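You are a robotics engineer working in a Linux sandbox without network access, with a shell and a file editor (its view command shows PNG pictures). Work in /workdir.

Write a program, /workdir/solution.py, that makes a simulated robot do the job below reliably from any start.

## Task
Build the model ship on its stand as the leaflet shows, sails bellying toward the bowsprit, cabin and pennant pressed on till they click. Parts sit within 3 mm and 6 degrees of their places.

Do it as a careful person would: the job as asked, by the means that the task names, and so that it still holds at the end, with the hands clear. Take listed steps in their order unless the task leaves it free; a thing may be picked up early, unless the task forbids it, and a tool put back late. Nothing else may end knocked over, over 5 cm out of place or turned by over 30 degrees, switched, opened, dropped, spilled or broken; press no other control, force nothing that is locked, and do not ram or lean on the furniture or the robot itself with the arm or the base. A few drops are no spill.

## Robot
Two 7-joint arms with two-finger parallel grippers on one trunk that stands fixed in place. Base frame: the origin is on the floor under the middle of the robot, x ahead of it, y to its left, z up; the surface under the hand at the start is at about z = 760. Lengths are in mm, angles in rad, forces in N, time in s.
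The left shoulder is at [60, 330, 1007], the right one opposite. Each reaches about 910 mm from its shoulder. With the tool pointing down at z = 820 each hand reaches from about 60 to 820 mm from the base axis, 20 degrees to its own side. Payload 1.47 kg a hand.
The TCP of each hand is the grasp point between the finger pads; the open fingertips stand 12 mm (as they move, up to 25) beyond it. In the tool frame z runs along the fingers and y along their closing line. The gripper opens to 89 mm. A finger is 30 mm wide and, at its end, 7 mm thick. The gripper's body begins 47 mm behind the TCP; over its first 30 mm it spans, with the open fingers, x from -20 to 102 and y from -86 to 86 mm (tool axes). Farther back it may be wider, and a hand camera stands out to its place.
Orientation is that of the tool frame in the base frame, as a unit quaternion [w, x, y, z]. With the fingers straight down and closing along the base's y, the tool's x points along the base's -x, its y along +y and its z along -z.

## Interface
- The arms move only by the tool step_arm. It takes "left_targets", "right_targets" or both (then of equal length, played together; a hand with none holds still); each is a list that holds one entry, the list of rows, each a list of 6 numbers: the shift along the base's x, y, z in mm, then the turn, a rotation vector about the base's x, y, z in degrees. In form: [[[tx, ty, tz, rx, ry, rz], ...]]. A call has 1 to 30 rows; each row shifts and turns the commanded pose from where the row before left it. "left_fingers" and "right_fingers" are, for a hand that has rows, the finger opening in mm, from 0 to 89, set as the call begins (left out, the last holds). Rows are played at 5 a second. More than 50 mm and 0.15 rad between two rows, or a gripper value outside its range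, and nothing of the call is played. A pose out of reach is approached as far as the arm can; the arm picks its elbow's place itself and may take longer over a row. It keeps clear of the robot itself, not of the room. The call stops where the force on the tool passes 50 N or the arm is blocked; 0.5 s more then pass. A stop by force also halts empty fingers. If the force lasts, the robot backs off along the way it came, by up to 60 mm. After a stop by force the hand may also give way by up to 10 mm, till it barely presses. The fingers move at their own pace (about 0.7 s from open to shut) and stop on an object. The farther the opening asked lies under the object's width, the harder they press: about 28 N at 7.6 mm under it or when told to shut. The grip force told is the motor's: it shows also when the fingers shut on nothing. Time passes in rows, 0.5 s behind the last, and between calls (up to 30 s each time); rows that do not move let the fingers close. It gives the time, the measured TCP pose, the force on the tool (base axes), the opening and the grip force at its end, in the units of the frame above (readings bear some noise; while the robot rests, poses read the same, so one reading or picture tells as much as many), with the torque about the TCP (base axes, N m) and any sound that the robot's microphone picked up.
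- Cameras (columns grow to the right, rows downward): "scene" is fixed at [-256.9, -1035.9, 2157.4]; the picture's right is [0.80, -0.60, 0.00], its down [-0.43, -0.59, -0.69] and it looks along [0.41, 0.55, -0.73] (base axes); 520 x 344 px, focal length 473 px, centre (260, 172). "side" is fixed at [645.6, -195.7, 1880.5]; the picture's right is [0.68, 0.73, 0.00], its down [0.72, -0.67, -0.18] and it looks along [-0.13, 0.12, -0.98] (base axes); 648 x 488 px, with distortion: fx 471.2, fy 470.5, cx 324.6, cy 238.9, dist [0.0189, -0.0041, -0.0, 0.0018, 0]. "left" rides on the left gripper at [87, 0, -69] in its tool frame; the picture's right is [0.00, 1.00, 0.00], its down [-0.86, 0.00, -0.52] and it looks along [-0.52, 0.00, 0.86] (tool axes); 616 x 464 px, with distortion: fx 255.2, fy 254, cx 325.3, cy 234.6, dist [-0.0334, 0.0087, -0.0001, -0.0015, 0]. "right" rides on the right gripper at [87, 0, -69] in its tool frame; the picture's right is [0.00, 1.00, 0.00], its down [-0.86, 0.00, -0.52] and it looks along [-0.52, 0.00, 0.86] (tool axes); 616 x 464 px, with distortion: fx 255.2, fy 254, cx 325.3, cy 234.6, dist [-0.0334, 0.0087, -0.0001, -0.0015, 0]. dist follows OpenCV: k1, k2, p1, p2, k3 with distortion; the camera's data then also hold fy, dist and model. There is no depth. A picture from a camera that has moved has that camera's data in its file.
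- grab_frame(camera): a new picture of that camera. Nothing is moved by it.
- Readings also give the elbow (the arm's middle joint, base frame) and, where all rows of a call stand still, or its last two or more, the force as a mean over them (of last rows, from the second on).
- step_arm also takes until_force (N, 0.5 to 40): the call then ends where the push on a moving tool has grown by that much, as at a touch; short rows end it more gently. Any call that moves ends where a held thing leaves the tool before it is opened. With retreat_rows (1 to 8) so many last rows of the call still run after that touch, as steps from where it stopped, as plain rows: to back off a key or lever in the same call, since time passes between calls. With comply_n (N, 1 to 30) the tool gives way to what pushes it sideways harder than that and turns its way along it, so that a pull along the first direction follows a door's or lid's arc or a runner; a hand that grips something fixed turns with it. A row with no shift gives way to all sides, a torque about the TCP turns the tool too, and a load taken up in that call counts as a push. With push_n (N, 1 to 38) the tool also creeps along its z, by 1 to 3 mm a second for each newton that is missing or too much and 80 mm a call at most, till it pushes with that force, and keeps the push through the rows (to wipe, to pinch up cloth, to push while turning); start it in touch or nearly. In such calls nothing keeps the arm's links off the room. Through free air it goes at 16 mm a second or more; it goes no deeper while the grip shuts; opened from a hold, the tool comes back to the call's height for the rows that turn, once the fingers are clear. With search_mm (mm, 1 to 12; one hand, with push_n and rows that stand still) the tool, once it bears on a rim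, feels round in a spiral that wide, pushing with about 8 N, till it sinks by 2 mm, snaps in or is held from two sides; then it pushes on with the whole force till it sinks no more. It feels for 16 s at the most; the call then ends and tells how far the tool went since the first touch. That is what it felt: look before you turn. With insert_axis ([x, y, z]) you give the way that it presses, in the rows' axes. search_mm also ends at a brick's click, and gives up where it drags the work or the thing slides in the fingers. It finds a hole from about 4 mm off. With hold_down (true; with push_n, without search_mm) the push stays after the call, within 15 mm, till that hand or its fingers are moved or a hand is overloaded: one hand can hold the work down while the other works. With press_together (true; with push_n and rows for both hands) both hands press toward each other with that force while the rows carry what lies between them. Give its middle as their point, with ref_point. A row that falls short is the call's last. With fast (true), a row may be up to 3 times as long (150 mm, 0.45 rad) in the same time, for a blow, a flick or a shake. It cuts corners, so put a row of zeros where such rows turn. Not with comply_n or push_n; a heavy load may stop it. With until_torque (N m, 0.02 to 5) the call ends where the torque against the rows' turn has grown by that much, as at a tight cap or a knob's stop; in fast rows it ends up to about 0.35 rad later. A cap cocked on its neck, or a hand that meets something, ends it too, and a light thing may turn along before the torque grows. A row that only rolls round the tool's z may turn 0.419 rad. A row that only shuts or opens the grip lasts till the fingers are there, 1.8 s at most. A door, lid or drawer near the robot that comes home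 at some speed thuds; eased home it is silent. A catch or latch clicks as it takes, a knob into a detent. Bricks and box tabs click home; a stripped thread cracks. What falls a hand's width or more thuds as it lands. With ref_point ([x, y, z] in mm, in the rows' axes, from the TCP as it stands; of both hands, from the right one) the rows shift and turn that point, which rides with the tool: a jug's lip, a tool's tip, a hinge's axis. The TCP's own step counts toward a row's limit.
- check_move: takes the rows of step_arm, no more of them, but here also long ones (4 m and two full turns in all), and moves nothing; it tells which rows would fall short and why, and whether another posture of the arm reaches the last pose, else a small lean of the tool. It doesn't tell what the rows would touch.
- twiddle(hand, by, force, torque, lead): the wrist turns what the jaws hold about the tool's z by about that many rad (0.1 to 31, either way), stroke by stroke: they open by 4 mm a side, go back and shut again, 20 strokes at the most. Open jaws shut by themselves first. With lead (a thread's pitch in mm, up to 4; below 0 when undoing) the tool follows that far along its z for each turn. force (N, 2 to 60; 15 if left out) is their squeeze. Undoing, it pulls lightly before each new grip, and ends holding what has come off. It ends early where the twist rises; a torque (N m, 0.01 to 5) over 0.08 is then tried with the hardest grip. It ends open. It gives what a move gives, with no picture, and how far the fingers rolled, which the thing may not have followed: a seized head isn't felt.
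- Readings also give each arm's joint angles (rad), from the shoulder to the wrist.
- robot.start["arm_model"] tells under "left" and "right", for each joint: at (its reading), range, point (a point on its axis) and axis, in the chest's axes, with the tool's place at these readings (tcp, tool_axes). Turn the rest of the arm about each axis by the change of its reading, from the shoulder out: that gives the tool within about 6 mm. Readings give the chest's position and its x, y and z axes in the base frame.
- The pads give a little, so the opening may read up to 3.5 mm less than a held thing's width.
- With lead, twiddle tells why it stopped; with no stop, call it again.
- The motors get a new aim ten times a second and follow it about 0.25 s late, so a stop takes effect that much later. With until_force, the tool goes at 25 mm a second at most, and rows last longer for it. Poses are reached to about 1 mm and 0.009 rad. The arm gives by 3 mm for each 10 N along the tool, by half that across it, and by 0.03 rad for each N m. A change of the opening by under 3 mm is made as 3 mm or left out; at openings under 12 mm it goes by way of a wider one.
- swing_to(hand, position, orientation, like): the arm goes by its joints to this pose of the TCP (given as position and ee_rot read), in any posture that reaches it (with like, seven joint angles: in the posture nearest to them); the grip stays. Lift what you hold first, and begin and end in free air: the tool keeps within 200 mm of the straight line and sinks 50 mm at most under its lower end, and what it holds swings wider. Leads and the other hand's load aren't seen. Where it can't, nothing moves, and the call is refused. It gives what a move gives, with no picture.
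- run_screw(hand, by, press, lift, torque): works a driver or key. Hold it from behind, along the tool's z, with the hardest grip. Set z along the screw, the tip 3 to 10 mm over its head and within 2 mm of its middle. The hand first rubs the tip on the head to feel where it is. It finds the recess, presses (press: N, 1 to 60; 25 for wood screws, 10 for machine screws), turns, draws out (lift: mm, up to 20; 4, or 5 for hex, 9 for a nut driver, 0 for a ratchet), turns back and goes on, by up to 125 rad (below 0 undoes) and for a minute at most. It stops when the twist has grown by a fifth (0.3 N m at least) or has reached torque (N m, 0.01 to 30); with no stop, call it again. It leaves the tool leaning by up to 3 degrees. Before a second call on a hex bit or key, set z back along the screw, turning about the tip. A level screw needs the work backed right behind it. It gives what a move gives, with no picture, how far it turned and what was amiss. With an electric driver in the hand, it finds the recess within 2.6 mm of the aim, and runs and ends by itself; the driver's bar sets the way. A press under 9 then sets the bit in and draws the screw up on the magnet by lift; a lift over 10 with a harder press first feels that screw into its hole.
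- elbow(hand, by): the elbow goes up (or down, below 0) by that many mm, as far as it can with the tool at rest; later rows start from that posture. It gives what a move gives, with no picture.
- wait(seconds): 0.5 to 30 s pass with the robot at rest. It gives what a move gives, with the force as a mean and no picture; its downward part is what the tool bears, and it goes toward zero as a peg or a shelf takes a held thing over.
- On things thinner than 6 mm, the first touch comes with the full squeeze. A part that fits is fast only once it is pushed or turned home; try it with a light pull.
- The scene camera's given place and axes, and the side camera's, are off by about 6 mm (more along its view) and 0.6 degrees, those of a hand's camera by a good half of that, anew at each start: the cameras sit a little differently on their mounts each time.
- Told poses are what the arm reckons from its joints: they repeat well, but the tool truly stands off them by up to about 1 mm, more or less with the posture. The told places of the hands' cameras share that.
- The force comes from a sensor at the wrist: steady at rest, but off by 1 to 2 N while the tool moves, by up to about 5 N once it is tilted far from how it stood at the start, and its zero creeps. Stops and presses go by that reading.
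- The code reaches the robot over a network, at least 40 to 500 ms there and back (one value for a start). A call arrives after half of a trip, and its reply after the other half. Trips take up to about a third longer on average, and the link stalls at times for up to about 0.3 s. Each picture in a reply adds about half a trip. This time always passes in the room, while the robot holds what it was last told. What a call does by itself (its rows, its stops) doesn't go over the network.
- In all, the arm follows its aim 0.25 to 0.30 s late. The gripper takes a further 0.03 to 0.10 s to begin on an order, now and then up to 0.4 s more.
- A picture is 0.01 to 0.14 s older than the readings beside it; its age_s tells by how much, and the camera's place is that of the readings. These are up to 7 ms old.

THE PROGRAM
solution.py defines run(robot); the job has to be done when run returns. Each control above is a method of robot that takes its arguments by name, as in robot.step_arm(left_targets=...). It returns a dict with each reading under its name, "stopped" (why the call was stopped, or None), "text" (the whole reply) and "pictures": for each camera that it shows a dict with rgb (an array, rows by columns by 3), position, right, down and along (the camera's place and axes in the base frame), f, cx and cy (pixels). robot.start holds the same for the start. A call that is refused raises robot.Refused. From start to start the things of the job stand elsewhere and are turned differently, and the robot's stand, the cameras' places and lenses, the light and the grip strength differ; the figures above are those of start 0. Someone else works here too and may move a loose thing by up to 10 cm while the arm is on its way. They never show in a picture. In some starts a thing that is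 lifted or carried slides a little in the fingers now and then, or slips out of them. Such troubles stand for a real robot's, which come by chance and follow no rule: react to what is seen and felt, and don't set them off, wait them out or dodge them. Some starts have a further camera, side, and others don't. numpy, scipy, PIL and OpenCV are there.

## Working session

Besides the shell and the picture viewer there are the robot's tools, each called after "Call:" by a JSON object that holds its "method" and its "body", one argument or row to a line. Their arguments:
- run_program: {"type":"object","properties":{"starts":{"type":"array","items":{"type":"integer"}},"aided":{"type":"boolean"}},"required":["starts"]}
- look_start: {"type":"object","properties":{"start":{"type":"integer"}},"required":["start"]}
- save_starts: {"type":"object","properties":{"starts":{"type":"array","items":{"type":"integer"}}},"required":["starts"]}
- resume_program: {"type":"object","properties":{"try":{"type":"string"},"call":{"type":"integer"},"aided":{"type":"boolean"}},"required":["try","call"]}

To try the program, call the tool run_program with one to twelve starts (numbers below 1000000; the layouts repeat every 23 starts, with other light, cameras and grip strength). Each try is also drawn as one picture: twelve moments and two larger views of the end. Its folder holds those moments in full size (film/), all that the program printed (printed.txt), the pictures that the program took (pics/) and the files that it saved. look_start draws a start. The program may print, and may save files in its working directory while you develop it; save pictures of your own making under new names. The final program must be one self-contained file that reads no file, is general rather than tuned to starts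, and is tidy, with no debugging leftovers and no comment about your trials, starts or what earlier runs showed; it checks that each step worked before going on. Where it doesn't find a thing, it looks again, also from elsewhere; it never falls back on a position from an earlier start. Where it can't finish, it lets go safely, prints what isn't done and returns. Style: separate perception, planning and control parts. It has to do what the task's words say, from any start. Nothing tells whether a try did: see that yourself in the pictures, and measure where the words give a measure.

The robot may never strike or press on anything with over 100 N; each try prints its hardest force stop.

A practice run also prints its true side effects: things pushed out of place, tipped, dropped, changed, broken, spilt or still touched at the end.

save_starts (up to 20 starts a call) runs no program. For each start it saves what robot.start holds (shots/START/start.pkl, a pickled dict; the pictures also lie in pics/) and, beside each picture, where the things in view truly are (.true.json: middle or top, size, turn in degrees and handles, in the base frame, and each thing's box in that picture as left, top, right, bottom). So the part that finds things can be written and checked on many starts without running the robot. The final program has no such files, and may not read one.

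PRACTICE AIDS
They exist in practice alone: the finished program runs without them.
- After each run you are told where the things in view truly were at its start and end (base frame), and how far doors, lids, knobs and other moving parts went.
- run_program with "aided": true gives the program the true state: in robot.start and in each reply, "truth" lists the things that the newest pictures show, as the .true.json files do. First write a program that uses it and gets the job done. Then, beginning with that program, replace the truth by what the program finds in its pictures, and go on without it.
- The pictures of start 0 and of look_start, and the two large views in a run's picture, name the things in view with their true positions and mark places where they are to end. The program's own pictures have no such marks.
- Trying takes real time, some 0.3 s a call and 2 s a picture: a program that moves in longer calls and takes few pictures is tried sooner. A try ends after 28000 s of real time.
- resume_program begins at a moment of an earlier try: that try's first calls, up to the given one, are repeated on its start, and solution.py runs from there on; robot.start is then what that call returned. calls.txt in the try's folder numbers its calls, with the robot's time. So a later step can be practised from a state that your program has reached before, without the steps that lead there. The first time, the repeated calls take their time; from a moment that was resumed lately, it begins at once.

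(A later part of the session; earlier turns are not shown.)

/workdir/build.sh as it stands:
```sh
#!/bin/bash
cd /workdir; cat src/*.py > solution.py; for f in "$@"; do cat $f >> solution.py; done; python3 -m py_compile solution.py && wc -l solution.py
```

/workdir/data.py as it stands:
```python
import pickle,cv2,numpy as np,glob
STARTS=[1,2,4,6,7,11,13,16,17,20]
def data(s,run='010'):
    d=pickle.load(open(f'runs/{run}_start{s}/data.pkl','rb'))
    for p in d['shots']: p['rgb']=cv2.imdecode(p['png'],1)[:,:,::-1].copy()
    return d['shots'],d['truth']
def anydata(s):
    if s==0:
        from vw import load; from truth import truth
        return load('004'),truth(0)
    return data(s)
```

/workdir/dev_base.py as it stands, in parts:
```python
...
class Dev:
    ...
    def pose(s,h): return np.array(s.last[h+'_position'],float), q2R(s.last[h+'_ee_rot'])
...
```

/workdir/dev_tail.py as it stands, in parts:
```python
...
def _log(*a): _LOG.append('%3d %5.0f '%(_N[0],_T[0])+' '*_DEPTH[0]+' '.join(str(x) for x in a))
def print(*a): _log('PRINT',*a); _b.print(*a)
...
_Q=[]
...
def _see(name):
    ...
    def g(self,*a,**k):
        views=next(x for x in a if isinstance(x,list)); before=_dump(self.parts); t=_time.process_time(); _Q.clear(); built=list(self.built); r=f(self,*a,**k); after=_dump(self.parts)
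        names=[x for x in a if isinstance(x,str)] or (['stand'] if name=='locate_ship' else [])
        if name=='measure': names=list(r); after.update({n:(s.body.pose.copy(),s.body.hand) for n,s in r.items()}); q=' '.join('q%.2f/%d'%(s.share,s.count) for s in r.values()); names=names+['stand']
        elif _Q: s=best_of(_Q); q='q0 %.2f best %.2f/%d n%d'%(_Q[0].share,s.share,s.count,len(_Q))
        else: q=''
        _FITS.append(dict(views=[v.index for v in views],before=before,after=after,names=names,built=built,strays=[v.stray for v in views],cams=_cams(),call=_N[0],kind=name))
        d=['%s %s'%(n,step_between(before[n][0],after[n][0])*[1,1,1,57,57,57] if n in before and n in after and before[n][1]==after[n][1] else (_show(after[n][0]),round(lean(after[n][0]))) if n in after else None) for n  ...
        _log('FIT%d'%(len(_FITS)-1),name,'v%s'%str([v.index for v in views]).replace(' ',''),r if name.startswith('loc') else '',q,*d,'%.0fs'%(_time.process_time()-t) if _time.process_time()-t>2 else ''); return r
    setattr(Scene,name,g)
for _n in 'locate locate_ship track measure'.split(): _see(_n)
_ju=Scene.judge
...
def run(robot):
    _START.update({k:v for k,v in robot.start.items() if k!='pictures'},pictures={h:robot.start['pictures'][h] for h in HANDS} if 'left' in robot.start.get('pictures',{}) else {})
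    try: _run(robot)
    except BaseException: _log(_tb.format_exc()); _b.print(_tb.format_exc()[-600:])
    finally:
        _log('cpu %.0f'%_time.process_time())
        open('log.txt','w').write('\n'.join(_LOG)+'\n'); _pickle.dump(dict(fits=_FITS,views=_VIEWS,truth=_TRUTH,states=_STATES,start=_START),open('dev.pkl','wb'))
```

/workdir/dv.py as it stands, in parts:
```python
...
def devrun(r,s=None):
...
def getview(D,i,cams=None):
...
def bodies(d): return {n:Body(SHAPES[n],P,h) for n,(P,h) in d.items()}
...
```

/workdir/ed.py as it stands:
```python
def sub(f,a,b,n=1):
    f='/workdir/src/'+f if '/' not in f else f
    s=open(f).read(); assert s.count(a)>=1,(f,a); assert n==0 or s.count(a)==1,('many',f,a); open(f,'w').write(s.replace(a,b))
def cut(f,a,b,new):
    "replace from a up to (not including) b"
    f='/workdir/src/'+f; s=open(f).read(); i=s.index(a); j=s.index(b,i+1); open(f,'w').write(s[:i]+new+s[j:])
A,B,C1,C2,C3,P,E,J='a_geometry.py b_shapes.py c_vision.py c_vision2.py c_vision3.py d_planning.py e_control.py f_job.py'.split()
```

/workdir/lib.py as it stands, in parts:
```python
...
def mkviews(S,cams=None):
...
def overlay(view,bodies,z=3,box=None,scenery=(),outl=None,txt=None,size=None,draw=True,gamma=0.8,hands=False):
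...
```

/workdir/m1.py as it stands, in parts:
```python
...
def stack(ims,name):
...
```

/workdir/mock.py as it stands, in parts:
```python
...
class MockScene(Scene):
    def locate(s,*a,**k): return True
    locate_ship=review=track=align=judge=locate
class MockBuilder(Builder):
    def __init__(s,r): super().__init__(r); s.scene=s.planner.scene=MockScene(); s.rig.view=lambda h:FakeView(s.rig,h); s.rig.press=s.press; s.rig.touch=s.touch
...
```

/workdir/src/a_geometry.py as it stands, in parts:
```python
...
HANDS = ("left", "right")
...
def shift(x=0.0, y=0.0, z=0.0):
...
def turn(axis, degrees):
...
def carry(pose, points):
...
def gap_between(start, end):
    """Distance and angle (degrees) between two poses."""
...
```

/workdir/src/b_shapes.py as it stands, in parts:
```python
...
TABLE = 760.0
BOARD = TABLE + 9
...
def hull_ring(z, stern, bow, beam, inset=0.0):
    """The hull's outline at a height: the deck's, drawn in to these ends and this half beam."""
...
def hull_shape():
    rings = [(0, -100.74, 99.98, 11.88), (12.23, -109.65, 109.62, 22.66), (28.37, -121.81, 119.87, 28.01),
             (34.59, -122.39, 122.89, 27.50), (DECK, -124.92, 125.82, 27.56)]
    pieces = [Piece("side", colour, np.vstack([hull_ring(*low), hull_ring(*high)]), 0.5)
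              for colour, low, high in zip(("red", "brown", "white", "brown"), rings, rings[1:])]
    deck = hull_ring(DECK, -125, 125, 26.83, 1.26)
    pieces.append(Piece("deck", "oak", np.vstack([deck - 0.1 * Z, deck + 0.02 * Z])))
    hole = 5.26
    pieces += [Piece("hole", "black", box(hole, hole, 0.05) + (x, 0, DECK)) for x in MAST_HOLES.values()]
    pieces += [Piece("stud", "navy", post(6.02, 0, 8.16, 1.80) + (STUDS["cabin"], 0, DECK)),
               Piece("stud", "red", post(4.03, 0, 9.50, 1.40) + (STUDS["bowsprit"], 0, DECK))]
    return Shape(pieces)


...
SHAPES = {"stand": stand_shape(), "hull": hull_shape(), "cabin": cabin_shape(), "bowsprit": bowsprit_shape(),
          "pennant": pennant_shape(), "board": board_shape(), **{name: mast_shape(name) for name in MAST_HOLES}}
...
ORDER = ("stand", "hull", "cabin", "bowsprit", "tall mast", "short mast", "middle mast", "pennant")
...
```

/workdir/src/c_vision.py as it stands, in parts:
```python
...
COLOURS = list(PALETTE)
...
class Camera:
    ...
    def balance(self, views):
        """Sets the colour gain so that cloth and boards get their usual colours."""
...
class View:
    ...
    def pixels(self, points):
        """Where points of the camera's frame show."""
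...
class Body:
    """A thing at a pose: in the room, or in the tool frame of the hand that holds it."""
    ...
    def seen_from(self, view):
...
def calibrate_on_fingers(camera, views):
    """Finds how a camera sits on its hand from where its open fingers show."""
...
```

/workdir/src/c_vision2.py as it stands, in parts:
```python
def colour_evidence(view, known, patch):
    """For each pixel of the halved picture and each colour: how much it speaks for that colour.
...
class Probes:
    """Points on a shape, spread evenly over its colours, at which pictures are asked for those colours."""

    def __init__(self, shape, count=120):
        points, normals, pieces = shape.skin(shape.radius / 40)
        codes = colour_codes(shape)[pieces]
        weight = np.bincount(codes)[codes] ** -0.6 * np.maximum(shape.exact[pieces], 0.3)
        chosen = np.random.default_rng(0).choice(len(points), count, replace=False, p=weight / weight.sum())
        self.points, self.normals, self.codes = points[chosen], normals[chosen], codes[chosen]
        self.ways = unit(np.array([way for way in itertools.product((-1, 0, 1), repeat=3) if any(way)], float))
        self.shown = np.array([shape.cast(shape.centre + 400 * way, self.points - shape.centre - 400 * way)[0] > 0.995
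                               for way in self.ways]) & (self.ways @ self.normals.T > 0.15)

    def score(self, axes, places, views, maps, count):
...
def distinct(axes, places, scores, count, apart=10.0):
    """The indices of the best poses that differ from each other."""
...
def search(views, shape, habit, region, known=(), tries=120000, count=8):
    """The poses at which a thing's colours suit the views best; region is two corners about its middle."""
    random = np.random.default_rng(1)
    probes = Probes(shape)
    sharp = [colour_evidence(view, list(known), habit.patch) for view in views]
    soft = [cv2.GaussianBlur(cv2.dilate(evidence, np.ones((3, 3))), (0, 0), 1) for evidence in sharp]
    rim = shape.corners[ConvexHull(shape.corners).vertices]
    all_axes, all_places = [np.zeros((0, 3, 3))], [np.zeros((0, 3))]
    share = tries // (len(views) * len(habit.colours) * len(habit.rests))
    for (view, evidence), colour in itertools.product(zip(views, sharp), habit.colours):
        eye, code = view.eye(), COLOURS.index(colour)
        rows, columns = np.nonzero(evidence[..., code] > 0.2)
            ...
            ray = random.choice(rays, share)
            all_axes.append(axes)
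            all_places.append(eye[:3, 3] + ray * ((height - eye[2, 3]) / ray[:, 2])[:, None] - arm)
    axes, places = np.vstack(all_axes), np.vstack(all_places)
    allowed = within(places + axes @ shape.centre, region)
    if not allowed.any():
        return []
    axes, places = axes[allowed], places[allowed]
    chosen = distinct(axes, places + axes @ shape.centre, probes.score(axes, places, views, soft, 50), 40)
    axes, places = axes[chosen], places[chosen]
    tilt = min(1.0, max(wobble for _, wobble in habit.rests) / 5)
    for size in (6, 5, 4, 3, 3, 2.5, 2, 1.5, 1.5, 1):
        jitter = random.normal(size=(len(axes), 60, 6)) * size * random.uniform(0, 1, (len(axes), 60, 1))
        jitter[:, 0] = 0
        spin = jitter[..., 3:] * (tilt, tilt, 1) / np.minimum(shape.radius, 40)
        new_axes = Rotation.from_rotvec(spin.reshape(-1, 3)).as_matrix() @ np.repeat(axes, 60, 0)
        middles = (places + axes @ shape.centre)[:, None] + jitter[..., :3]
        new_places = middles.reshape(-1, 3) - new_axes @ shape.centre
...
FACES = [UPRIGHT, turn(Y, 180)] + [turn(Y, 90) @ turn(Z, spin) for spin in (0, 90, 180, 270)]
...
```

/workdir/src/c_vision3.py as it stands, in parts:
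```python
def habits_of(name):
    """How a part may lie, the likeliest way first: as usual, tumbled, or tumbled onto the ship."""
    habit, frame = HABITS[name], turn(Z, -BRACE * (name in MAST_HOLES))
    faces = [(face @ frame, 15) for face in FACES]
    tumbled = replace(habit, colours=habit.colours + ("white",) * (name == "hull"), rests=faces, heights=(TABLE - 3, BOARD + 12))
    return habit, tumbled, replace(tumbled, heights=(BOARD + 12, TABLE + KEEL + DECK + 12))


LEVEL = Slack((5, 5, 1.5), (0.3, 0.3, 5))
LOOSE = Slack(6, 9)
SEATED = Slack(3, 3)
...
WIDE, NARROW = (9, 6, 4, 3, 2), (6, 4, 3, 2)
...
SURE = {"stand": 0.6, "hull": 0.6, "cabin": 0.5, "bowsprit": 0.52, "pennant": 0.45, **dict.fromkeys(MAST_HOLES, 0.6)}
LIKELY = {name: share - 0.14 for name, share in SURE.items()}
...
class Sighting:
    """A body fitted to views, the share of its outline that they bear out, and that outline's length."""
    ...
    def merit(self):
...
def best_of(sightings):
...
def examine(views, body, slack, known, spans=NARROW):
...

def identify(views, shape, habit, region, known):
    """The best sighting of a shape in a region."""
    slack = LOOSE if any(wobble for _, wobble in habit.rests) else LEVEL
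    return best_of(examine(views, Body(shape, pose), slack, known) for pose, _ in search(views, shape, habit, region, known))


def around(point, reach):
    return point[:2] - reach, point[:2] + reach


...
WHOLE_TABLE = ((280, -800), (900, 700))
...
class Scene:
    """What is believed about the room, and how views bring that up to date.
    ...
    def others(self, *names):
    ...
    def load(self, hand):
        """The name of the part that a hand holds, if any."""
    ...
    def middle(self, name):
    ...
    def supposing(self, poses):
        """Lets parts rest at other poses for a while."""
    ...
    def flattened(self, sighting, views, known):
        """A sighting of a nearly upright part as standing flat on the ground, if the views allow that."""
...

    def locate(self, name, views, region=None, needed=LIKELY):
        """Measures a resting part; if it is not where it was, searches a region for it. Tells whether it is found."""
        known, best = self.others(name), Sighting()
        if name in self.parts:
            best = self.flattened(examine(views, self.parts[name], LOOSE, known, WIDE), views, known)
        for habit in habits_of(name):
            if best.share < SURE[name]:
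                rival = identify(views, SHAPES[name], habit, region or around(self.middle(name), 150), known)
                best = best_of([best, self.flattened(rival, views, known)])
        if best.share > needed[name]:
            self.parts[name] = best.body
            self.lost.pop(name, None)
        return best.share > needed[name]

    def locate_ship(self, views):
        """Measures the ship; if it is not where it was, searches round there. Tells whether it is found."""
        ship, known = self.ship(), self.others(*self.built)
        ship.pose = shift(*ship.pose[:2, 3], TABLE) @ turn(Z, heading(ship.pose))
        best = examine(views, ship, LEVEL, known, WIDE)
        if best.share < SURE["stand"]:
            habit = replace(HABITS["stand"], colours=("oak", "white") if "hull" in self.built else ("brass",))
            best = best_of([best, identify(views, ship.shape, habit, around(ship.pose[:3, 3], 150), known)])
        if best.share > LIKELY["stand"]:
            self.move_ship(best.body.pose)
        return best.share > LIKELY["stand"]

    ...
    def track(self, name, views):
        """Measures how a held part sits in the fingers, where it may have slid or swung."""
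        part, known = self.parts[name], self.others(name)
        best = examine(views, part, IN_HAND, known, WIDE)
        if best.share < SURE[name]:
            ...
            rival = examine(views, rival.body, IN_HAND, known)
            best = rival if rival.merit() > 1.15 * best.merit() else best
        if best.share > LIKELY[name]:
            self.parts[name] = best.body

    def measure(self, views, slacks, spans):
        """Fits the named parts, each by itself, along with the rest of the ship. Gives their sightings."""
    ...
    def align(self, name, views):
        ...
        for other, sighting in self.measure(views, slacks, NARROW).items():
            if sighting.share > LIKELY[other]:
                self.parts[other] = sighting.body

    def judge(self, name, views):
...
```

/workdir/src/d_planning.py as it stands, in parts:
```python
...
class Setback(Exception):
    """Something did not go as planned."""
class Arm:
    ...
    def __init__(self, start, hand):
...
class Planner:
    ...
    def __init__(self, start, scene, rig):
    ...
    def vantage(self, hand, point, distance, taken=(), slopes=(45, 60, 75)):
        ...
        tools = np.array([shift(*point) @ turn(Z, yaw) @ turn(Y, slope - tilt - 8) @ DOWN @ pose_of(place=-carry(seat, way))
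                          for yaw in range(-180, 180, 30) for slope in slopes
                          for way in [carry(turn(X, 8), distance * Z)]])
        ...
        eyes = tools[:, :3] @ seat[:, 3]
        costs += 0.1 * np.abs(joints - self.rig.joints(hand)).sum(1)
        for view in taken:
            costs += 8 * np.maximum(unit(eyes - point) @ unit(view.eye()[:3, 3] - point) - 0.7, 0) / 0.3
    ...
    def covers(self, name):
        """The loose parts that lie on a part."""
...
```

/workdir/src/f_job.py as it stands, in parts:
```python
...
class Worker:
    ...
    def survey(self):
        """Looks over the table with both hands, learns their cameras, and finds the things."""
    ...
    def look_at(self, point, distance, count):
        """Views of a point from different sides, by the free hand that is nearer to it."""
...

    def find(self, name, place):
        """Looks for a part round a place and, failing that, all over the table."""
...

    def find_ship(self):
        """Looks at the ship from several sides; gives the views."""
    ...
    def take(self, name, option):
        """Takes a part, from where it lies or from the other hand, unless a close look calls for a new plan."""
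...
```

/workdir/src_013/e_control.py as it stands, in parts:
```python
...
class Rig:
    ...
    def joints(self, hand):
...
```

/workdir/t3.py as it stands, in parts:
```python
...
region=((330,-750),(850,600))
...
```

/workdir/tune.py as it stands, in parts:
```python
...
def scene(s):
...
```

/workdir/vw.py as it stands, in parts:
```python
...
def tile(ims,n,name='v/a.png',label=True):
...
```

View /workdir/v/a.png

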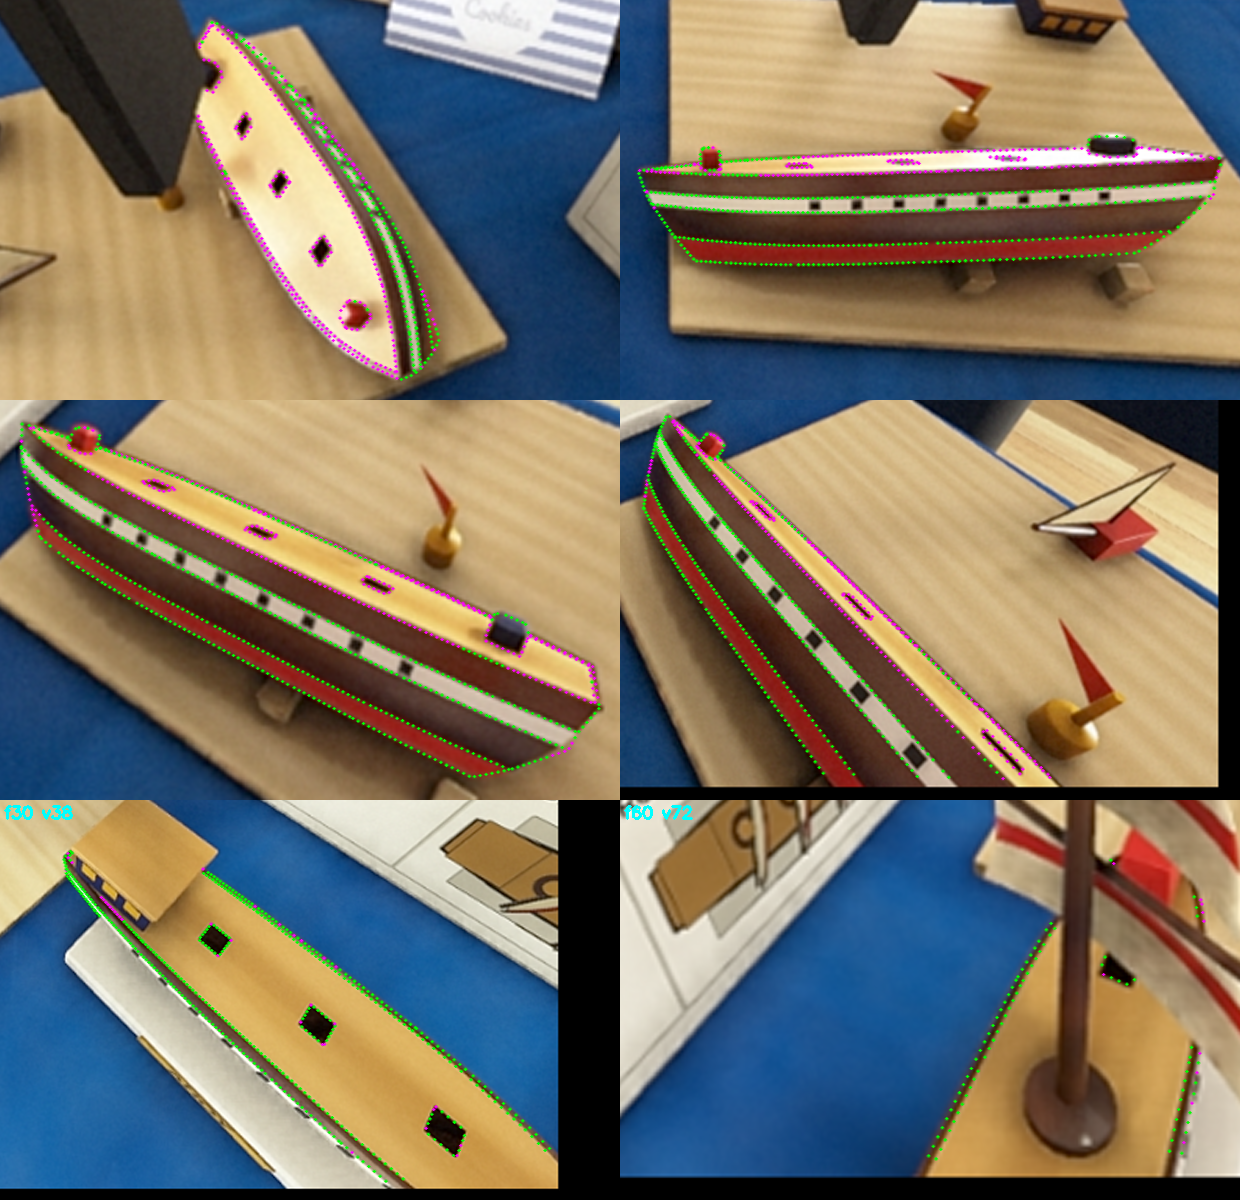

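```bash
cd /workdir && export OMP_NUM_THREADS=1 OPENBLAS_NUM_THREADS=1; python3 - <<'EOF'
from ed import *
sub(B,"hull_ring(*high)]), 0.5)","hull_ring(*high)]), 0.3)")
sub(C3,"""    faces = [(face @ frame, 15) for face in FACES]
    tumbled = replace(habit, colours=habit.colours + ("white",) * (name == "hull"), rests=faces, heights=(TABLE - 3, BOARD + 12))
""","""    tumbled = replace(habit, rests=[(face @ frame, 15) for face in FACES], heights=(TABLE - 3, BOARD + 12))
    if name == "hull":
        tumbled = replace(tumbled, colours=("oak", "red", "brown"), rests=[(turn(X, roll), 9) for roll in range(0, 360, 30)])
""")
EOF
cat > t25.py <<'EOF'
from dv import *
import lib
D=devrun('014',0); F=D['fits'][17]; known=list(bodies(F['before']).values()); P=pickle.load(open('v/hulltilt.pkl','rb')); sh=SHAPES['hull']
for vs in ((20,21,22),(37,38,39),(31,32,34),(46,47,48),(20,21),(22,31)):
    V=[getview(D,i,F['cams']) for i in vs]; t=time.time()
    for hb in habits_of('hull')[1:2]:
        R=search(V,sh,hb,around(np.array([620,150]),220),known)
        S=[examine(V,Body(sh,p),LOOSE,known) for p,_ in R]
        print(vs,'true %.2f'%examine(V,Body(sh,P),LOOSE,known).share,['%.2f %d,%d>%.2f %d,%d'%(s,*gap_between(P,p),x.share,*gap_between(P,x.body.pose)) for (p,s),x in zip(R,S)][:5],'%.1fs'%(time.time()-t))
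EOF
python3 t25.py
```

```text
(20, 21, 22) true 0.55 ['0.14 215,151>0.10 216,151', '0.08 83,176>0.11 82,175', '0.07 142,105>0.11 142,105', '0.07 19,25>0.20 20,27', '0.06 21,174>0.18 20,174'] 1.9s
(37, 38, 39) true 0.53 ['0.18 14,17>0.27 6,9', '0.12 13,173>0.18 12,172', '0.12 51,178>0.12 50,178', '0.12 53,27>0.13 51,25', '0.11 47,13>0.18 47,11'] 2.0s
(31, 32, 34) true 0.54 ['0.07 4,5>0.54 0,0', '0.07 224,161>0.06 224,161', '0.07 64,172>0.18 61,172', '0.07 12,7>0.39 8,0', '0.06 49,169>0.16 49,170'] 1.6s
(46, 47, 48) true 0.42 ['0.11 46,66>0.10 46,66', '0.09 36,46>0.13 34,44', '0.09 27,41>0.11 31,43', '0.09 39,179>0.13 37,179', '0.08 52,177>0.09 52,176'] 1.8s
(20, 21) true 0.49 ['0.09 92,176>0.09 92,175', '0.08 57,179>0.21 57,177', '0.07 21,167>0.14 21,167', '0.07 213,79>0.11 213,81', '0.06 83,170>0.14 83,173'] 1.1s
(22, 31) true 0.62 ['0.19 7,6>0.62 0,0', '0.17 6,5>0.62 0,0', '0.16 69,175>0.28 70,174', '0.16 18,178>0.39 21,175', '0.14 55,174>0.26 56,170'] 1.6s
```

```bash
cd /workdir && export OMP_NUM_THREADS=1 OPENBLAS_NUM_THREADS=1; cat > t26.py <<'EOF'
from dv import *
D=devrun('014',0); F=D['fits'][17]; known=list(bodies(F['before']).values()); P=pickle.load(open('v/hulltilt.pkl','rb')); sh=SHAPES['hull']; pr=Probes(sh)
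print(Counter(COLOURS[c] for c in pr.codes))
for vs in ((20,21,22),(37,38,39),(31,32,34),(46,47,48),(20,21),(22,31)):
    V=[getview(D,i,F['cams']) for i in vs]
    sharp=[colour_evidence(v,known,100) for v in V]; soft=[cv2.GaussianBlur(cv2.dilate(e,np.ones((3,3))),(0,0),1) for e in sharp]
    print(vs,pr.score(P[None,:3,:3],P[None,:3,3],V,sharp,120),pr.score(P[None,:3,:3],P[None,:3,3],V,soft,120),[pr.score(P[None,:3,:3],P[None,:3,3],[v],[e],120) for v,e in zip(V,sharp)])
V=[getview(D,i,F['cams']) for i in (20,21,22)]; ims=[]
for v in V:
    e=colour_evidence(v,known,100)
    for cs in (('red','oak','brown'),('white','black','navy')):
        ims.append(cv2.resize((np.stack([e[...,COLOURS.index(c)] for c in cs],-1).clip(0,1)*330).clip(0,255).astype(np.uint8)[::-1,::-1],None,fx=1.5,fy=1.5))
tile(ims,2)
EOF
python3 t26.py
```

```text
Counter({'oak': 49, 'red': 19, 'navy': 17, 'brown': 16, 'black': 11, 'white': 8})
(20, 21, 22) [-0.02] [0.07] [array([0.1]), array([-0.07]), array([-0.04])]
(37, 38, 39) [0.11] [0.21] [array([0.11]), array([-0.]), array([0.13])]
(31, 32, 34) [0.05] [0.18] [array([0.06]), array([-0.02]), array([0.06])]
(46, 47, 48) [0.02] [0.11] [array([0.13]), array([-0.05]), array([-0.03])]
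(20, 21) [0.] [0.08] [array([0.1]), array([-0.07])]
(22, 31) [0.01] [0.13] [array([-0.04]), array([0.06])]
```

View /workdir/v/a.png

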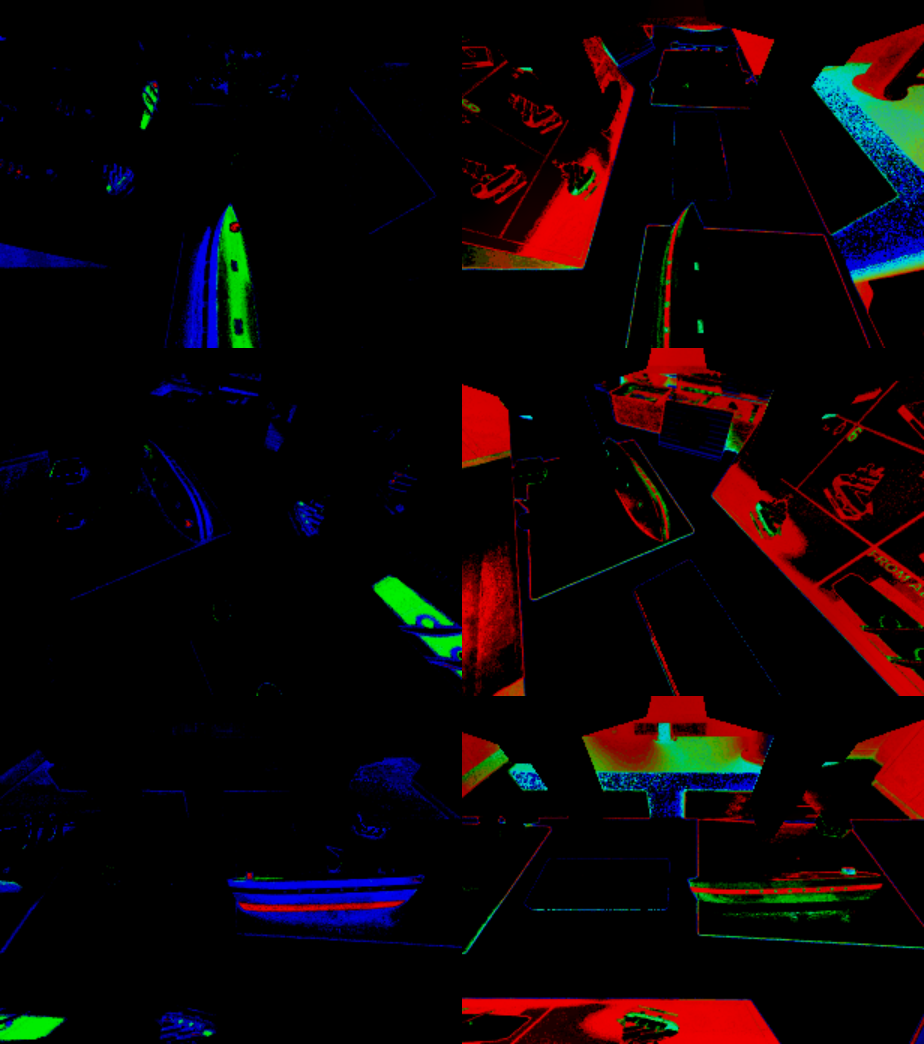

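```bash
cd /workdir && export OMP_NUM_THREADS=1 OPENBLAS_NUM_THREADS=1; python3 - <<'EOF'
from ed import *
sub(C2,"def __init__(self, shape, count=120):","def __init__(self, shape, telling, count=120):")
sub(C2,"""        weight = np.bincount(codes)[codes] ** -0.6 * np.maximum(shape.exact[pieces], 0.3)
""","""        told = np.isin(np.take(COLOURS, codes), telling)
        weight = np.bincount(codes)[codes] ** -0.6 * np.where(told, 1, np.maximum(shape.exact[pieces], 0.3))
""")
sub(C2,"probes = Probes(shape)","probes = Probes(shape, habit.colours)")
sub(C3,"""colours=("oak", "red", "brown")""","""colours=("brown", "red")""")
EOF
python3 t25.py; sed -i 's/for hb in habits_of(.hull.)\[1:2\]:/for hb in [replace(habits_of("hull")[1],colours=("brown","red","white"))]:/' t25.py; python3 t25.py
```

```text
(20, 21, 22) true 0.55 ['0.13 4,175>0.34 3,176', '0.12 19,174>0.30 19,175', '0.10 43,170>0.24 40,170', '0.09 22,175>0.41 23,178', '0.09 67,178>0.19 63,179'] 2.1s
(37, 38, 39) true 0.53 ['0.15 18,16>0.28 6,6', '0.12 5,15>0.27 3,5', '0.11 48,14>0.17 47,13', '0.11 4,178>0.16 4,178', '0.11 26,19>0.21 21,14'] 2.0s
(31, 32, 34) true 0.54 ['0.09 257,91>0.05 258,91', '0.09 8,176>0.32 5,178', '0.08 7,7>0.54 0,0', '0.08 5,166>0.27 5,169', '0.07 304,159>0.17 304,158'] 1.9s
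(46, 47, 48) true 0.42 ['0.09 22,39>0.12 21,39', '0.06 52,159>0.07 54,159', '0.06 54,163>0.06 55,163', '0.05 133,174>0.11 132,173', '0.05 57,156>0.07 58,156'] 1.6s
(20, 21) true 0.49 ['0.10 23,154>0.11 21,156', '0.08 305,158>0.06 306,157', '0.07 56,158>0.11 57,158', '0.06 59,174>0.15 61,175', '0.06 34,148>0.10 35,148'] 1.1s
(22, 31) true 0.62 ['0.25 9,176>0.46 8,178', '0.23 13,165>0.40 11,171', '0.23 17,179>0.36 17,177', '0.23 23,5>0.51 14,2', '0.23 34,171>0.49 33,178'] 1.4s
(20, 21, 22) true 0.55 ['0.12 16,2>0.49 4,1', '0.12 13,3>0.51 2,1', '0.09 238,173>0.09 239,172', '0.09 224,119>0.05 224,120', '0.09 55,165>0.44 61,178'] 1.6s
(37, 38, 39) true 0.53 ['0.13 49,11>0.19 48,9', '0.13 31,30>0.21 28,27', '0.12 46,47>0.19 45,46', '0.12 18,17>0.20 13,15', '0.11 24,33>0.16 24,32'] 1.7s
(31, 32, 34) true 0.54 ['0.12 245,121>0.08 246,120', '0.11 252,121>0.06 253,120', '0.11 272,134>0.07 273,133', '0.10 261,128>0.04 261,129', '0.10 234,112>0.05 234,111'] 1.2s
(46, 47, 48) true 0.42 ['0.11 36,54>0.15 33,51', '0.09 38,52>0.10 37,51', '0.08 45,68>0.08 45,67', '0.07 47,78>0.08 48,78', '0.07 239,173>0.08 237,173'] 1.7s
(20, 21) true 0.49 ['0.09 225,119>0.10 223,122', '0.09 204,103>0.07 204,103', '0.09 215,115>0.05 215,114', '0.09 209,96>0.05 209,96', '0.09 212,116>0.07 212,117'] 1.0s
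(22, 31) true 0.62 ['0.25 9,4>0.61 1,0', '0.23 10,10>0.41 11,6', '0.23 25,172>0.48 26,177', '0.23 14,177>0.48 15,179', '0.22 14,11>0.51 12,3'] 1.3s
```

```bash
cd /workdir && export OMP_NUM_THREADS=1 OPENBLAS_NUM_THREADS=1; python3 - <<'EOF'
from ed import *
sub(C2,"""    chosen = distinct(axes, places + axes @ shape.centre, probes.score(axes, places, views, soft, 50), 40)
""","""    scores = [probes.score(axes[i:i + 5000], places[i:i + 5000], views, soft, 50) for i in range(0, len(axes), 5000)]
    chosen = distinct(axes, places + axes @ shape.centre, np.concatenate(scores), 40)
""")
cut(C3,"def identify(","def around(",'''def mistakes(body):
    """The poses that are easily taken for a body's own: slid along its axes, or turned about them."""
    shape = body.shape
    changes = [shift(*side * axis * (4 + 0.12 * shape.half_size)) for axis in (X, Y, Z) for side in (1, -1)]
    changes += [turn(axis, angle) for axis in (X, Y, Z) for angle in (-90, -15, 15, 90, 180)]
    return [body.pose @ shift(*shape.centre) @ change @ shift(*-shape.centre) for change in changes]


def polish(views, sighting, known):
    """The best sighting that is reached from this one by undoing likely mistakes."""
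    for _ in range(4):
        rival = best_of(examine(views, replace(sighting.body, pose=pose), LOOSE, known, (10, 6, 3)) for pose in mistakes(sighting.body))
        rival = examine(views, rival.body, LOOSE, known)
        if rival.merit() < 1.03 * sighting.merit():
            break
        sighting = rival
    return sighting


def identify(views, shape, habit, region, known):
    """The best sighting of a shape in a region."""
    slack = LOOSE if any(wobble for _, wobble in habit.rests) else LEVEL
    return best_of(examine(views, Body(shape, pose), slack, known) for pose, _ in search(views, shape, habit, region, known))


''')
sub(C3,"""        for habit in habits_of(name):
            if best.share < SURE[name]:
                rival = identify(views, SHAPES[name], habit, region or around(self.middle(name), 150), known)
                best = best_of([best, self.flattened(rival, views, known)])
""","""        for unusual, habit in enumerate(habits_of(name)):
            if best.share < SURE[name]:
                rival = identify(views, SHAPES[name], habit, region or around(self.middle(name), 150), known)
                rival = polish(views, rival, known) if unusual and rival.body else rival
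                best = best_of([best, self.flattened(rival, views, known)])
""")
sub('/workdir/dev_tail.py',"_log('cpu %.0f'%_time.process_time())","_log('cpu %.0f'%_time.process_time(),'MB',__import__('resource').getrusage(0).ru_maxrss//1000)")
EOF
cat > t25.py <<'EOF'
from dv import *
import lib
D=devrun('014',0); F=D['fits'][17]; known=list(bodies(F['before']).values()); P=pickle.load(open('v/hulltilt.pkl','rb')); sh=SHAPES['hull']
for vs in ((20,21,22),(37,38,39),(31,32,34),(46,47,48),(20,21),(22,31)):
    V=[getview(D,i,F['cams']) for i in vs]
    for cols in (("brown","red"),("brown","red","white"),("brown","red","oak")):
        t=time.time(); hb=replace(habits_of('hull')[1],colours=cols)
        s=identify(V,sh,hb,around(np.array([620,150]),220),known); p=polish(V,s,known)
        print(vs,cols[-1],['%.2f %d,%d'%(x.share,*gap_between(P,x.body.pose)) for x in (s,p)],'%.1fs'%(time.time()-t))
EOF
python3 t25.py
```

```text
(20, 21, 22) red ['0.41 23,178', '0.41 23,178'] 3.8s
(20, 21, 22) white ['0.55 0,0', '0.55 0,0'] 3.6s
(20, 21, 22) oak ['0.56 0,0', '0.56 0,0'] 3.4s
(37, 38, 39) red ['0.28 6,6', '0.53 0,0'] 5.9s
(37, 38, 39) white ['0.25 28,30', '0.25 28,30'] 3.3s
(37, 38, 39) oak ['0.32 4,4', '0.53 0,0'] 5.7s
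(31, 32, 34) red ['0.54 0,0', '0.54 0,0'] 3.6s
(31, 32, 34) white ['0.09 246,125', '0.12 255,123'] 4.1s
(31, 32, 34) oak ['0.54 0,0', '0.54 0,0'] 3.7s
(46, 47, 48) red ['0.14 80,179', '0.23 80,158'] 7.7s
(46, 47, 48) white ['0.13 23,38', '0.41 1,0'] 5.2s
(46, 47, 48) oak ['0.16 28,175', '0.38 52,177'] 8.2s
(20, 21) red ['0.15 61,175', '0.41 76,178'] 3.8s
(20, 21) white ['0.07 210,102', '0.11 214,113'] 3.7s
(20, 21) oak ['0.24 50,173', '0.40 74,178'] 5.0s
(22, 31) red ['0.61 1,0', '0.61 1,0'] 2.8s
(22, 31) white ['0.58 7,2', '0.62 0,0'] 4.4s
(22, 31) oak ['0.60 1,0', '0.60 1,0'] 3.1s
```

```bash
cd /workdir && export OMP_NUM_THREADS=1 OPENBLAS_NUM_THREADS=1; python3 - <<'EOF'
from ed import *
sub(C3,"""colours=("brown", "red")""","""colours=("brown", "red", "oak")""")
cut(C3,"    def locate(self, name","    def locate_ship(",'''    def sight(self, name, views, region=None):
        """The best sighting of a resting part: where it was or, if that is not sure, within a region."""
        known, best = self.others(name), Sighting()
        if name in self.parts:
            best = self.flattened(examine(views, self.parts[name], LOOSE, known, WIDE), views, known)
        for unusual, habit in enumerate(habits_of(name)):
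            if best.share < SURE[name]:
                rival = identify(views, SHAPES[name], habit, region or around(self.middle(name), 150), known)
                rival = polish(views, rival, known) if unusual and rival.body else rival
                best = best_of([best, self.flattened(rival, views, known)])
        return best

    def accept(self, name, sighting, needed=LIKELY):
        """Takes a sighting for true if enough of it is borne out; tells whether it did."""
        if sighting.share > needed[name]:
            self.parts[name] = sighting.body
            self.lost.pop(name, None)
        return sighting.share > needed[name]

    def locate(self, name, views, region=None, needed=LIKELY):
        return self.accept(name, self.sight(name, views, region), needed)

''')
sub(C3,"""        if best.share > LIKELY[name]:
            self.parts[name] = best.body

    def measure""","""        self.accept(name, best)

    def measure""")
sub(C3,"""            if sighting.share > LIKELY[other]:
                self.parts[other] = sighting.body
""","""            self.accept(other, sighting)
""")
cut(J,"    def find(self, name","    def find_ship(",'''    def spot(self, name, views, region):
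        """Searches views for a part, and looks closely at the best guess unless it is sure. Tells whether it is found."""
        guess = self.scene.sight(name, views, region)
        if not guess.body or self.scene.accept(name, guess, SURE):
            return bool(guess.body)
        middle = carry(guess.body.pose, guess.body.shape.centre)
        views = self.look_at(middle, 150 + guess.body.shape.radius, 4)
        with self.scene.supposing({name: guess.body.pose}):
            sighting = self.scene.sight(name, views)
        return self.scene.accept(name, sighting)

    def find(self, name, place):
        """Looks for a part round a place and, failing that, all over the table."""
        place = np.r_[np.clip(place[0], self.scene.front + 30, self.scene.back), place[1], BOARD + 20]
        views = self.look_at(place, 290, 3)
        if self.spot(name, views, around(place, 220)):
            return
        middle = (self.scene.front + self.scene.back) / 2
        for y in self.scene.centre + np.arange(-540, 541, 180):
            views += self.look_at(np.array([middle, y, BOARD]), 300, 2)
        if not self.spot(name, views, WHOLE_TABLE):
            raise Setback(f"the {name} is nowhere to be seen")

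''')
sub(P,"for yaw in range(-180, 180, 30) for slope in slopes","for yaw in np.arange(0, 360, 30) + self.random.uniform(0, 30) for slope in slopes")
sub(P,"""        costs += 0.1 * np.abs(joints - self.rig.joints(hand)).sum(1)
        for view in taken:""","""        costs += 0.1 * np.abs(joints - self.rig.joints(hand)).sum(1) + self.random.uniform(0, 0.3, len(costs))
        for view in taken:""")
sub('/workdir/dev_tail.py',"for _n in 'locate locate_ship track measure'.split()","for _n in 'sight locate_ship track measure'.split()")
sub('/workdir/dev_tail.py',"""        elif _Q: s=best_of(_Q);""","""        elif name=='sight':
            q='q0 %.2f best %.2f/%d n%d'%(_Q[0].share if _Q else 0,r.share,r.count,len(_Q))
            if r.body: after[names[0]]=(r.body.pose.copy(),None)
        elif _Q: s=best_of(_Q);""")
sub('/workdir/mock.py',"    locate_ship=review=track=align=judge=locate","    locate_ship=review=track=align=judge=locate\n    def sight(s,n,*a): return Sighting(s.parts[n],1,100)")
EOF
cat t3.py | head -30; ./build.sh dev_tail.py
```

```text
from lib import *
from data import *
import sys
from multiprocessing import Pool
region=((330,-750),(850,600))
def one(s):
    S,T=data(s); V,C=mkviews(S); L=pickle.load(open(f'v/label{s}.pkl','rb')); out=[]
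    SV=[v for v,x in zip(V,S) if x['tag']=='survey']; known=[]
    for h in HANDS:
        vs=[v for v in SV if v.hand==h]; C[h].balance(vs); c0=C[h].certainty; calibrate_on_fingers(C[h],vs)
        if len(sys.argv)>1: out.append('%s %s sd %s'%(h,(C[h].error-L['err'][h])*[1,1,1,100,100,100],np.sqrt(np.diag(np.linalg.inv(C[h].certainty)))*[1,1,1,100,100,100]))
    if len(sys.argv)>1: return out
    for n in('stand','hull','tall mast','middle mast','short mast','cabin','bowsprit','pennant'):
        c=search(SV,n,HABITS[n],region,known); res=[]
        for P,sc in c:
            b=Body(SHAPES[n],P); up=n in('stand','hull')
            vs=[v for v in SV if v.covers(v.pixels(carry(b.seen_from(v),b.shape.centre)),0)]
            O=fit(vs,{b:Slack((6,6,1 if up else 6),(0.2,0.2,6) if up else 10)},known,spans=(6,4,3,2))
            q=quality(O); res.append((q[0]*q[1]**0.3,b,sc,q))
        res.sort(key=lambda r:-r[0]); known.append(Body(SHAPES[n],L['poses'][n]))
        def err(b):
            d,a=gap_between(b.pose@shift(*b.shape.centre),L['poses'][n]@shift(*b.shape.centre)); return d,min(a,180-a) if n=='cabin' else a
        d,a=err(res[0][1])
        if d>5 or a>10:
            P=L['poses'][n]; b0=Body(SHAPES[n],P); st=Probes(SHAPES[n]).score(P[None,:3,:3],P[None,:3,3],SV,[colour_evidence(v,known[:-1],HABITS[n].patch) for v in SV],120)[0]
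            out.append('%d %s true s%.2f q%.2f: '%(s,n[:6],st,quality(fit(SV,{b0:Slack(2,2)},known[:-1],spans=(3,2)))[0])+' | '.join('d%.0f/%.0f s%.2f q%.2f'%(*err(b),sc,q[0]) for _,b,sc,q in res[:3]))
    return out
if __name__=='__main__':
    for o in Pool(2).map(one,STARTS): 
        for l in o: print(l)
2482 solution.py
```

```bash
cd /workdir && export OMP_NUM_THREADS=1 OPENBLAS_NUM_THREADS=1; cat > tsurvey.py <<'EOF'
from lib import *
from data import *
from multiprocessing import Pool
def one(s):
    S,T=data(s); V,C=mkviews(S); L=pickle.load(open(f'v/label{s}.pkl','rb')); t=time.time()
    SV=[v for v,x in zip(V,S) if x['tag']=='survey']
    for h in HANDS:
        vs=[v for v in SV if v.hand==h]; C[h].balance(vs); calibrate_on_fingers(C[h],vs)
    sc=Scene(); sc.survey(SV); out=[]
    for n in ORDER:
        if n not in sc.parts: out.append(n[:2]+' LOST'); continue
        b=sc.parts[n]; d,a=gap_between(b.pose@shift(*b.shape.centre),L['poses'][n]@shift(*b.shape.centre)); a=min(a,180-a) if n=='cabin' else a
        out.append('%s %.1f/%.0f q%.2f'%(n[:2],d,a,examine(SV,b,SEATED,sc.others(n),(2,)).share))
    return '%d '%s+' '.join(out)+' %.0fs'%(time.time()-t)
if __name__=='__main__':
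    for o in Pool(2).imap(one,STARTS): print(o)
EOF
python3 tsurvey.py
```

```text
1 st 2.4/1 q0.76 hu 1.5/0 q0.73 ca 0.7/1 q0.63 bo 0.6/0 q0.57 ta 0.9/0 q0.74 sh 0.9/0 q0.73 mi 1.5/0 q0.63 pe 2.0/0 q0.56 27s
2 st 2.4/0 q0.81 hu 2.0/0 q0.73 ca 2.1/0 q0.58 bo 2.0/0 q0.57 ta 1.5/0 q0.88 sh 1.8/0 q0.82 mi 1.5/0 q0.86 pe 1.7/1 q0.50 19s
4 st 1.0/1 q0.88 hu 1.2/0 q0.71 ca 1.6/0 q0.72 bo 1.0/0 q0.69 ta 1.4/0 q0.76 sh 1.1/0 q0.78 mi 1.2/0 q0.80 pe 11.6/80 q0.47 22s
6 st 1.0/0 q0.80 hu 0.5/0 q0.68 ca 0.7/1 q0.56 bo 0.8/0 q0.55 ta 0.7/0 q0.76 sh 0.5/0 q0.77 mi 0.5/0 q0.75 pe 0.9/0 q0.55 22s
7 st 1.6/0 q0.88 hu 1.1/0 q0.77 ca 1.4/0 q0.69 bo 1.0/0 q0.64 ta 0.7/0 q0.86 sh 0.8/0 q0.79 mi 1.0/0 q0.80 pe 0.9/1 q0.54 22s
11 st 1.8/1 q0.74 hu 1.4/0 q0.73 ca 2.0/0 q0.52 bo 1.1/0 q0.71 ta 0.7/0 q0.81 sh 2.2/0 q0.74 mi 1.2/0 q0.73 pe 658.0/168 q0.37 35s
13 st 1.3/1 q0.72 hu 0.8/0 q0.75 ca 0.7/0 q0.65 bo 0.9/1 q0.64 ta 13.9/180 q0.70 sh 1.1/0 q0.64 mi 1.2/0 q0.66 pe 0.9/1 q0.59 49s
16 st 1.5/0 q0.81 hu 0.8/0 q0.68 ca 1.8/1 q0.63 bo 1.1/0 q0.65 ta 0.7/0 q0.76 sh 0.7/0 q0.74 mi 0.6/0 q0.70 pe 12.6/134 q0.33 30s
17 st 2.4/1 q0.89 hu 2.1/0 q0.74 ca 1.7/0 q0.70 bo 1.6/0 q0.67 ta 2.1/0 q0.74 sh 2.2/0 q0.76 mi 2.3/0 q0.78 pe 22.7/125 q0.48 20s
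20 st 2.8/1 q0.86 hu 2.5/0 q0.70 ca 2.7/1 q0.63 bo 2.5/0 q0.63 ta 3.5/0 q0.65 sh 2.8/0 q0.75 mi 2.7/0 q0.78 pe 2.7/0 q0.52 19s
```

```bash
cd /workdir && export OMP_NUM_THREADS=1 OPENBLAS_NUM_THREADS=1; cat > t27.py <<'EOF'
from lib import *
from data import *
S,T=data(13); V,C=mkviews(S); L=pickle.load(open(f'v/label13.pkl','rb'))
SV=[v for v,x in zip(V,S) if x['tag']=='survey']
for h in HANDS:
    vs=[v for v in SV if v.hand==h]; C[h].balance(vs); calibrate_on_fingers(C[h],vs)
n='tall mast'; P=L['poses'][n]; sh=SHAPES[n]; known=[Body(SHAPES[k],L['poses'][k]) for k in('stand','hull')]
print(P, carry(P,sh.corners)[:,2].min())
t=examine(SV,Body(sh,P),LOOSE,known); print('true',t.share,t.count,t.merit())
for hb in habits_of(n):
    R=search(SV,sh,hb,WHOLE_TABLE,known); Sx=[examine(SV,Body(sh,p),LOOSE,known) for p,_ in R]
    print(['%.2f %d,%d>%.2f/%d %d,%d'%(s,*gap_between(P,p),x.share,x.count,*gap_between(P,x.body.pose)) for (p,s),x in zip(R,Sx)][:6])
    p=polish(SV,best_of(Sx),known); print('  pol',p.share,p.count,gap_between(P,p.body.pose))
vs=[v for v in SV if v.covers(v.pixels(carry(t.body.seen_from(v),sh.centre)),10)]
tile([overlay(v,[b],size=(400,300),scenery=known) for b in (t.body,p.body) for v in vs[:3]],3)
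EOF
python3 t27.py
```

```text
[[  0.47   0.39   0.79 606.32]
 [  0.63   0.48  -0.61  50.62]
 [ -0.62   0.79  -0.02 806.68]
 [  0.     0.     0.     1.  ]] 775.7954120949015
true 0.36534881466144853 2341 3.745658047326835
['0.16 190,179>0.81/2202 190,179', '0.13 57,53>0.17/1599 56,54', '0.13 201,67>0.18/920 203,68', '0.12 35,48>0.22/1544 36,48', '0.12 38,56>0.21/1468 38,55', '0.12 58,31>0.21/1703 57,32']
  pol 0.8108736271509812 2202 (np.float64(190.0947509731326), np.float64(179.89817177899278))
['0.15 189,179>0.81/2202 190,179', '0.15 16,120>0.18/1521 16,120', '0.13 14,90>0.19/1476 14,90', '0.13 30,53>0.22/1602 30,54', '0.13 24,129>0.17/1534 24,127', '0.13 58,46>0.16/1712 57,47']
  pol 0.8090427301078701 2202 (np.float64(190.109442268718), np.float64(179.89221692846738))
['0.13 189,178>0.81/2204 190,179', '0.12 61,50>0.17/2092 62,49', '0.12 541,95>0.14/298 544,95', '0.11 208,53>0.19/1449 208,54', '0.11 15,41>0.19/2201 16,41', '0.10 61,31>0.16/2153 60,34']
  pol 0.8086363336573777 2204 (np.float64(190.08990476514134), np.float64(179.89982028616788))
```

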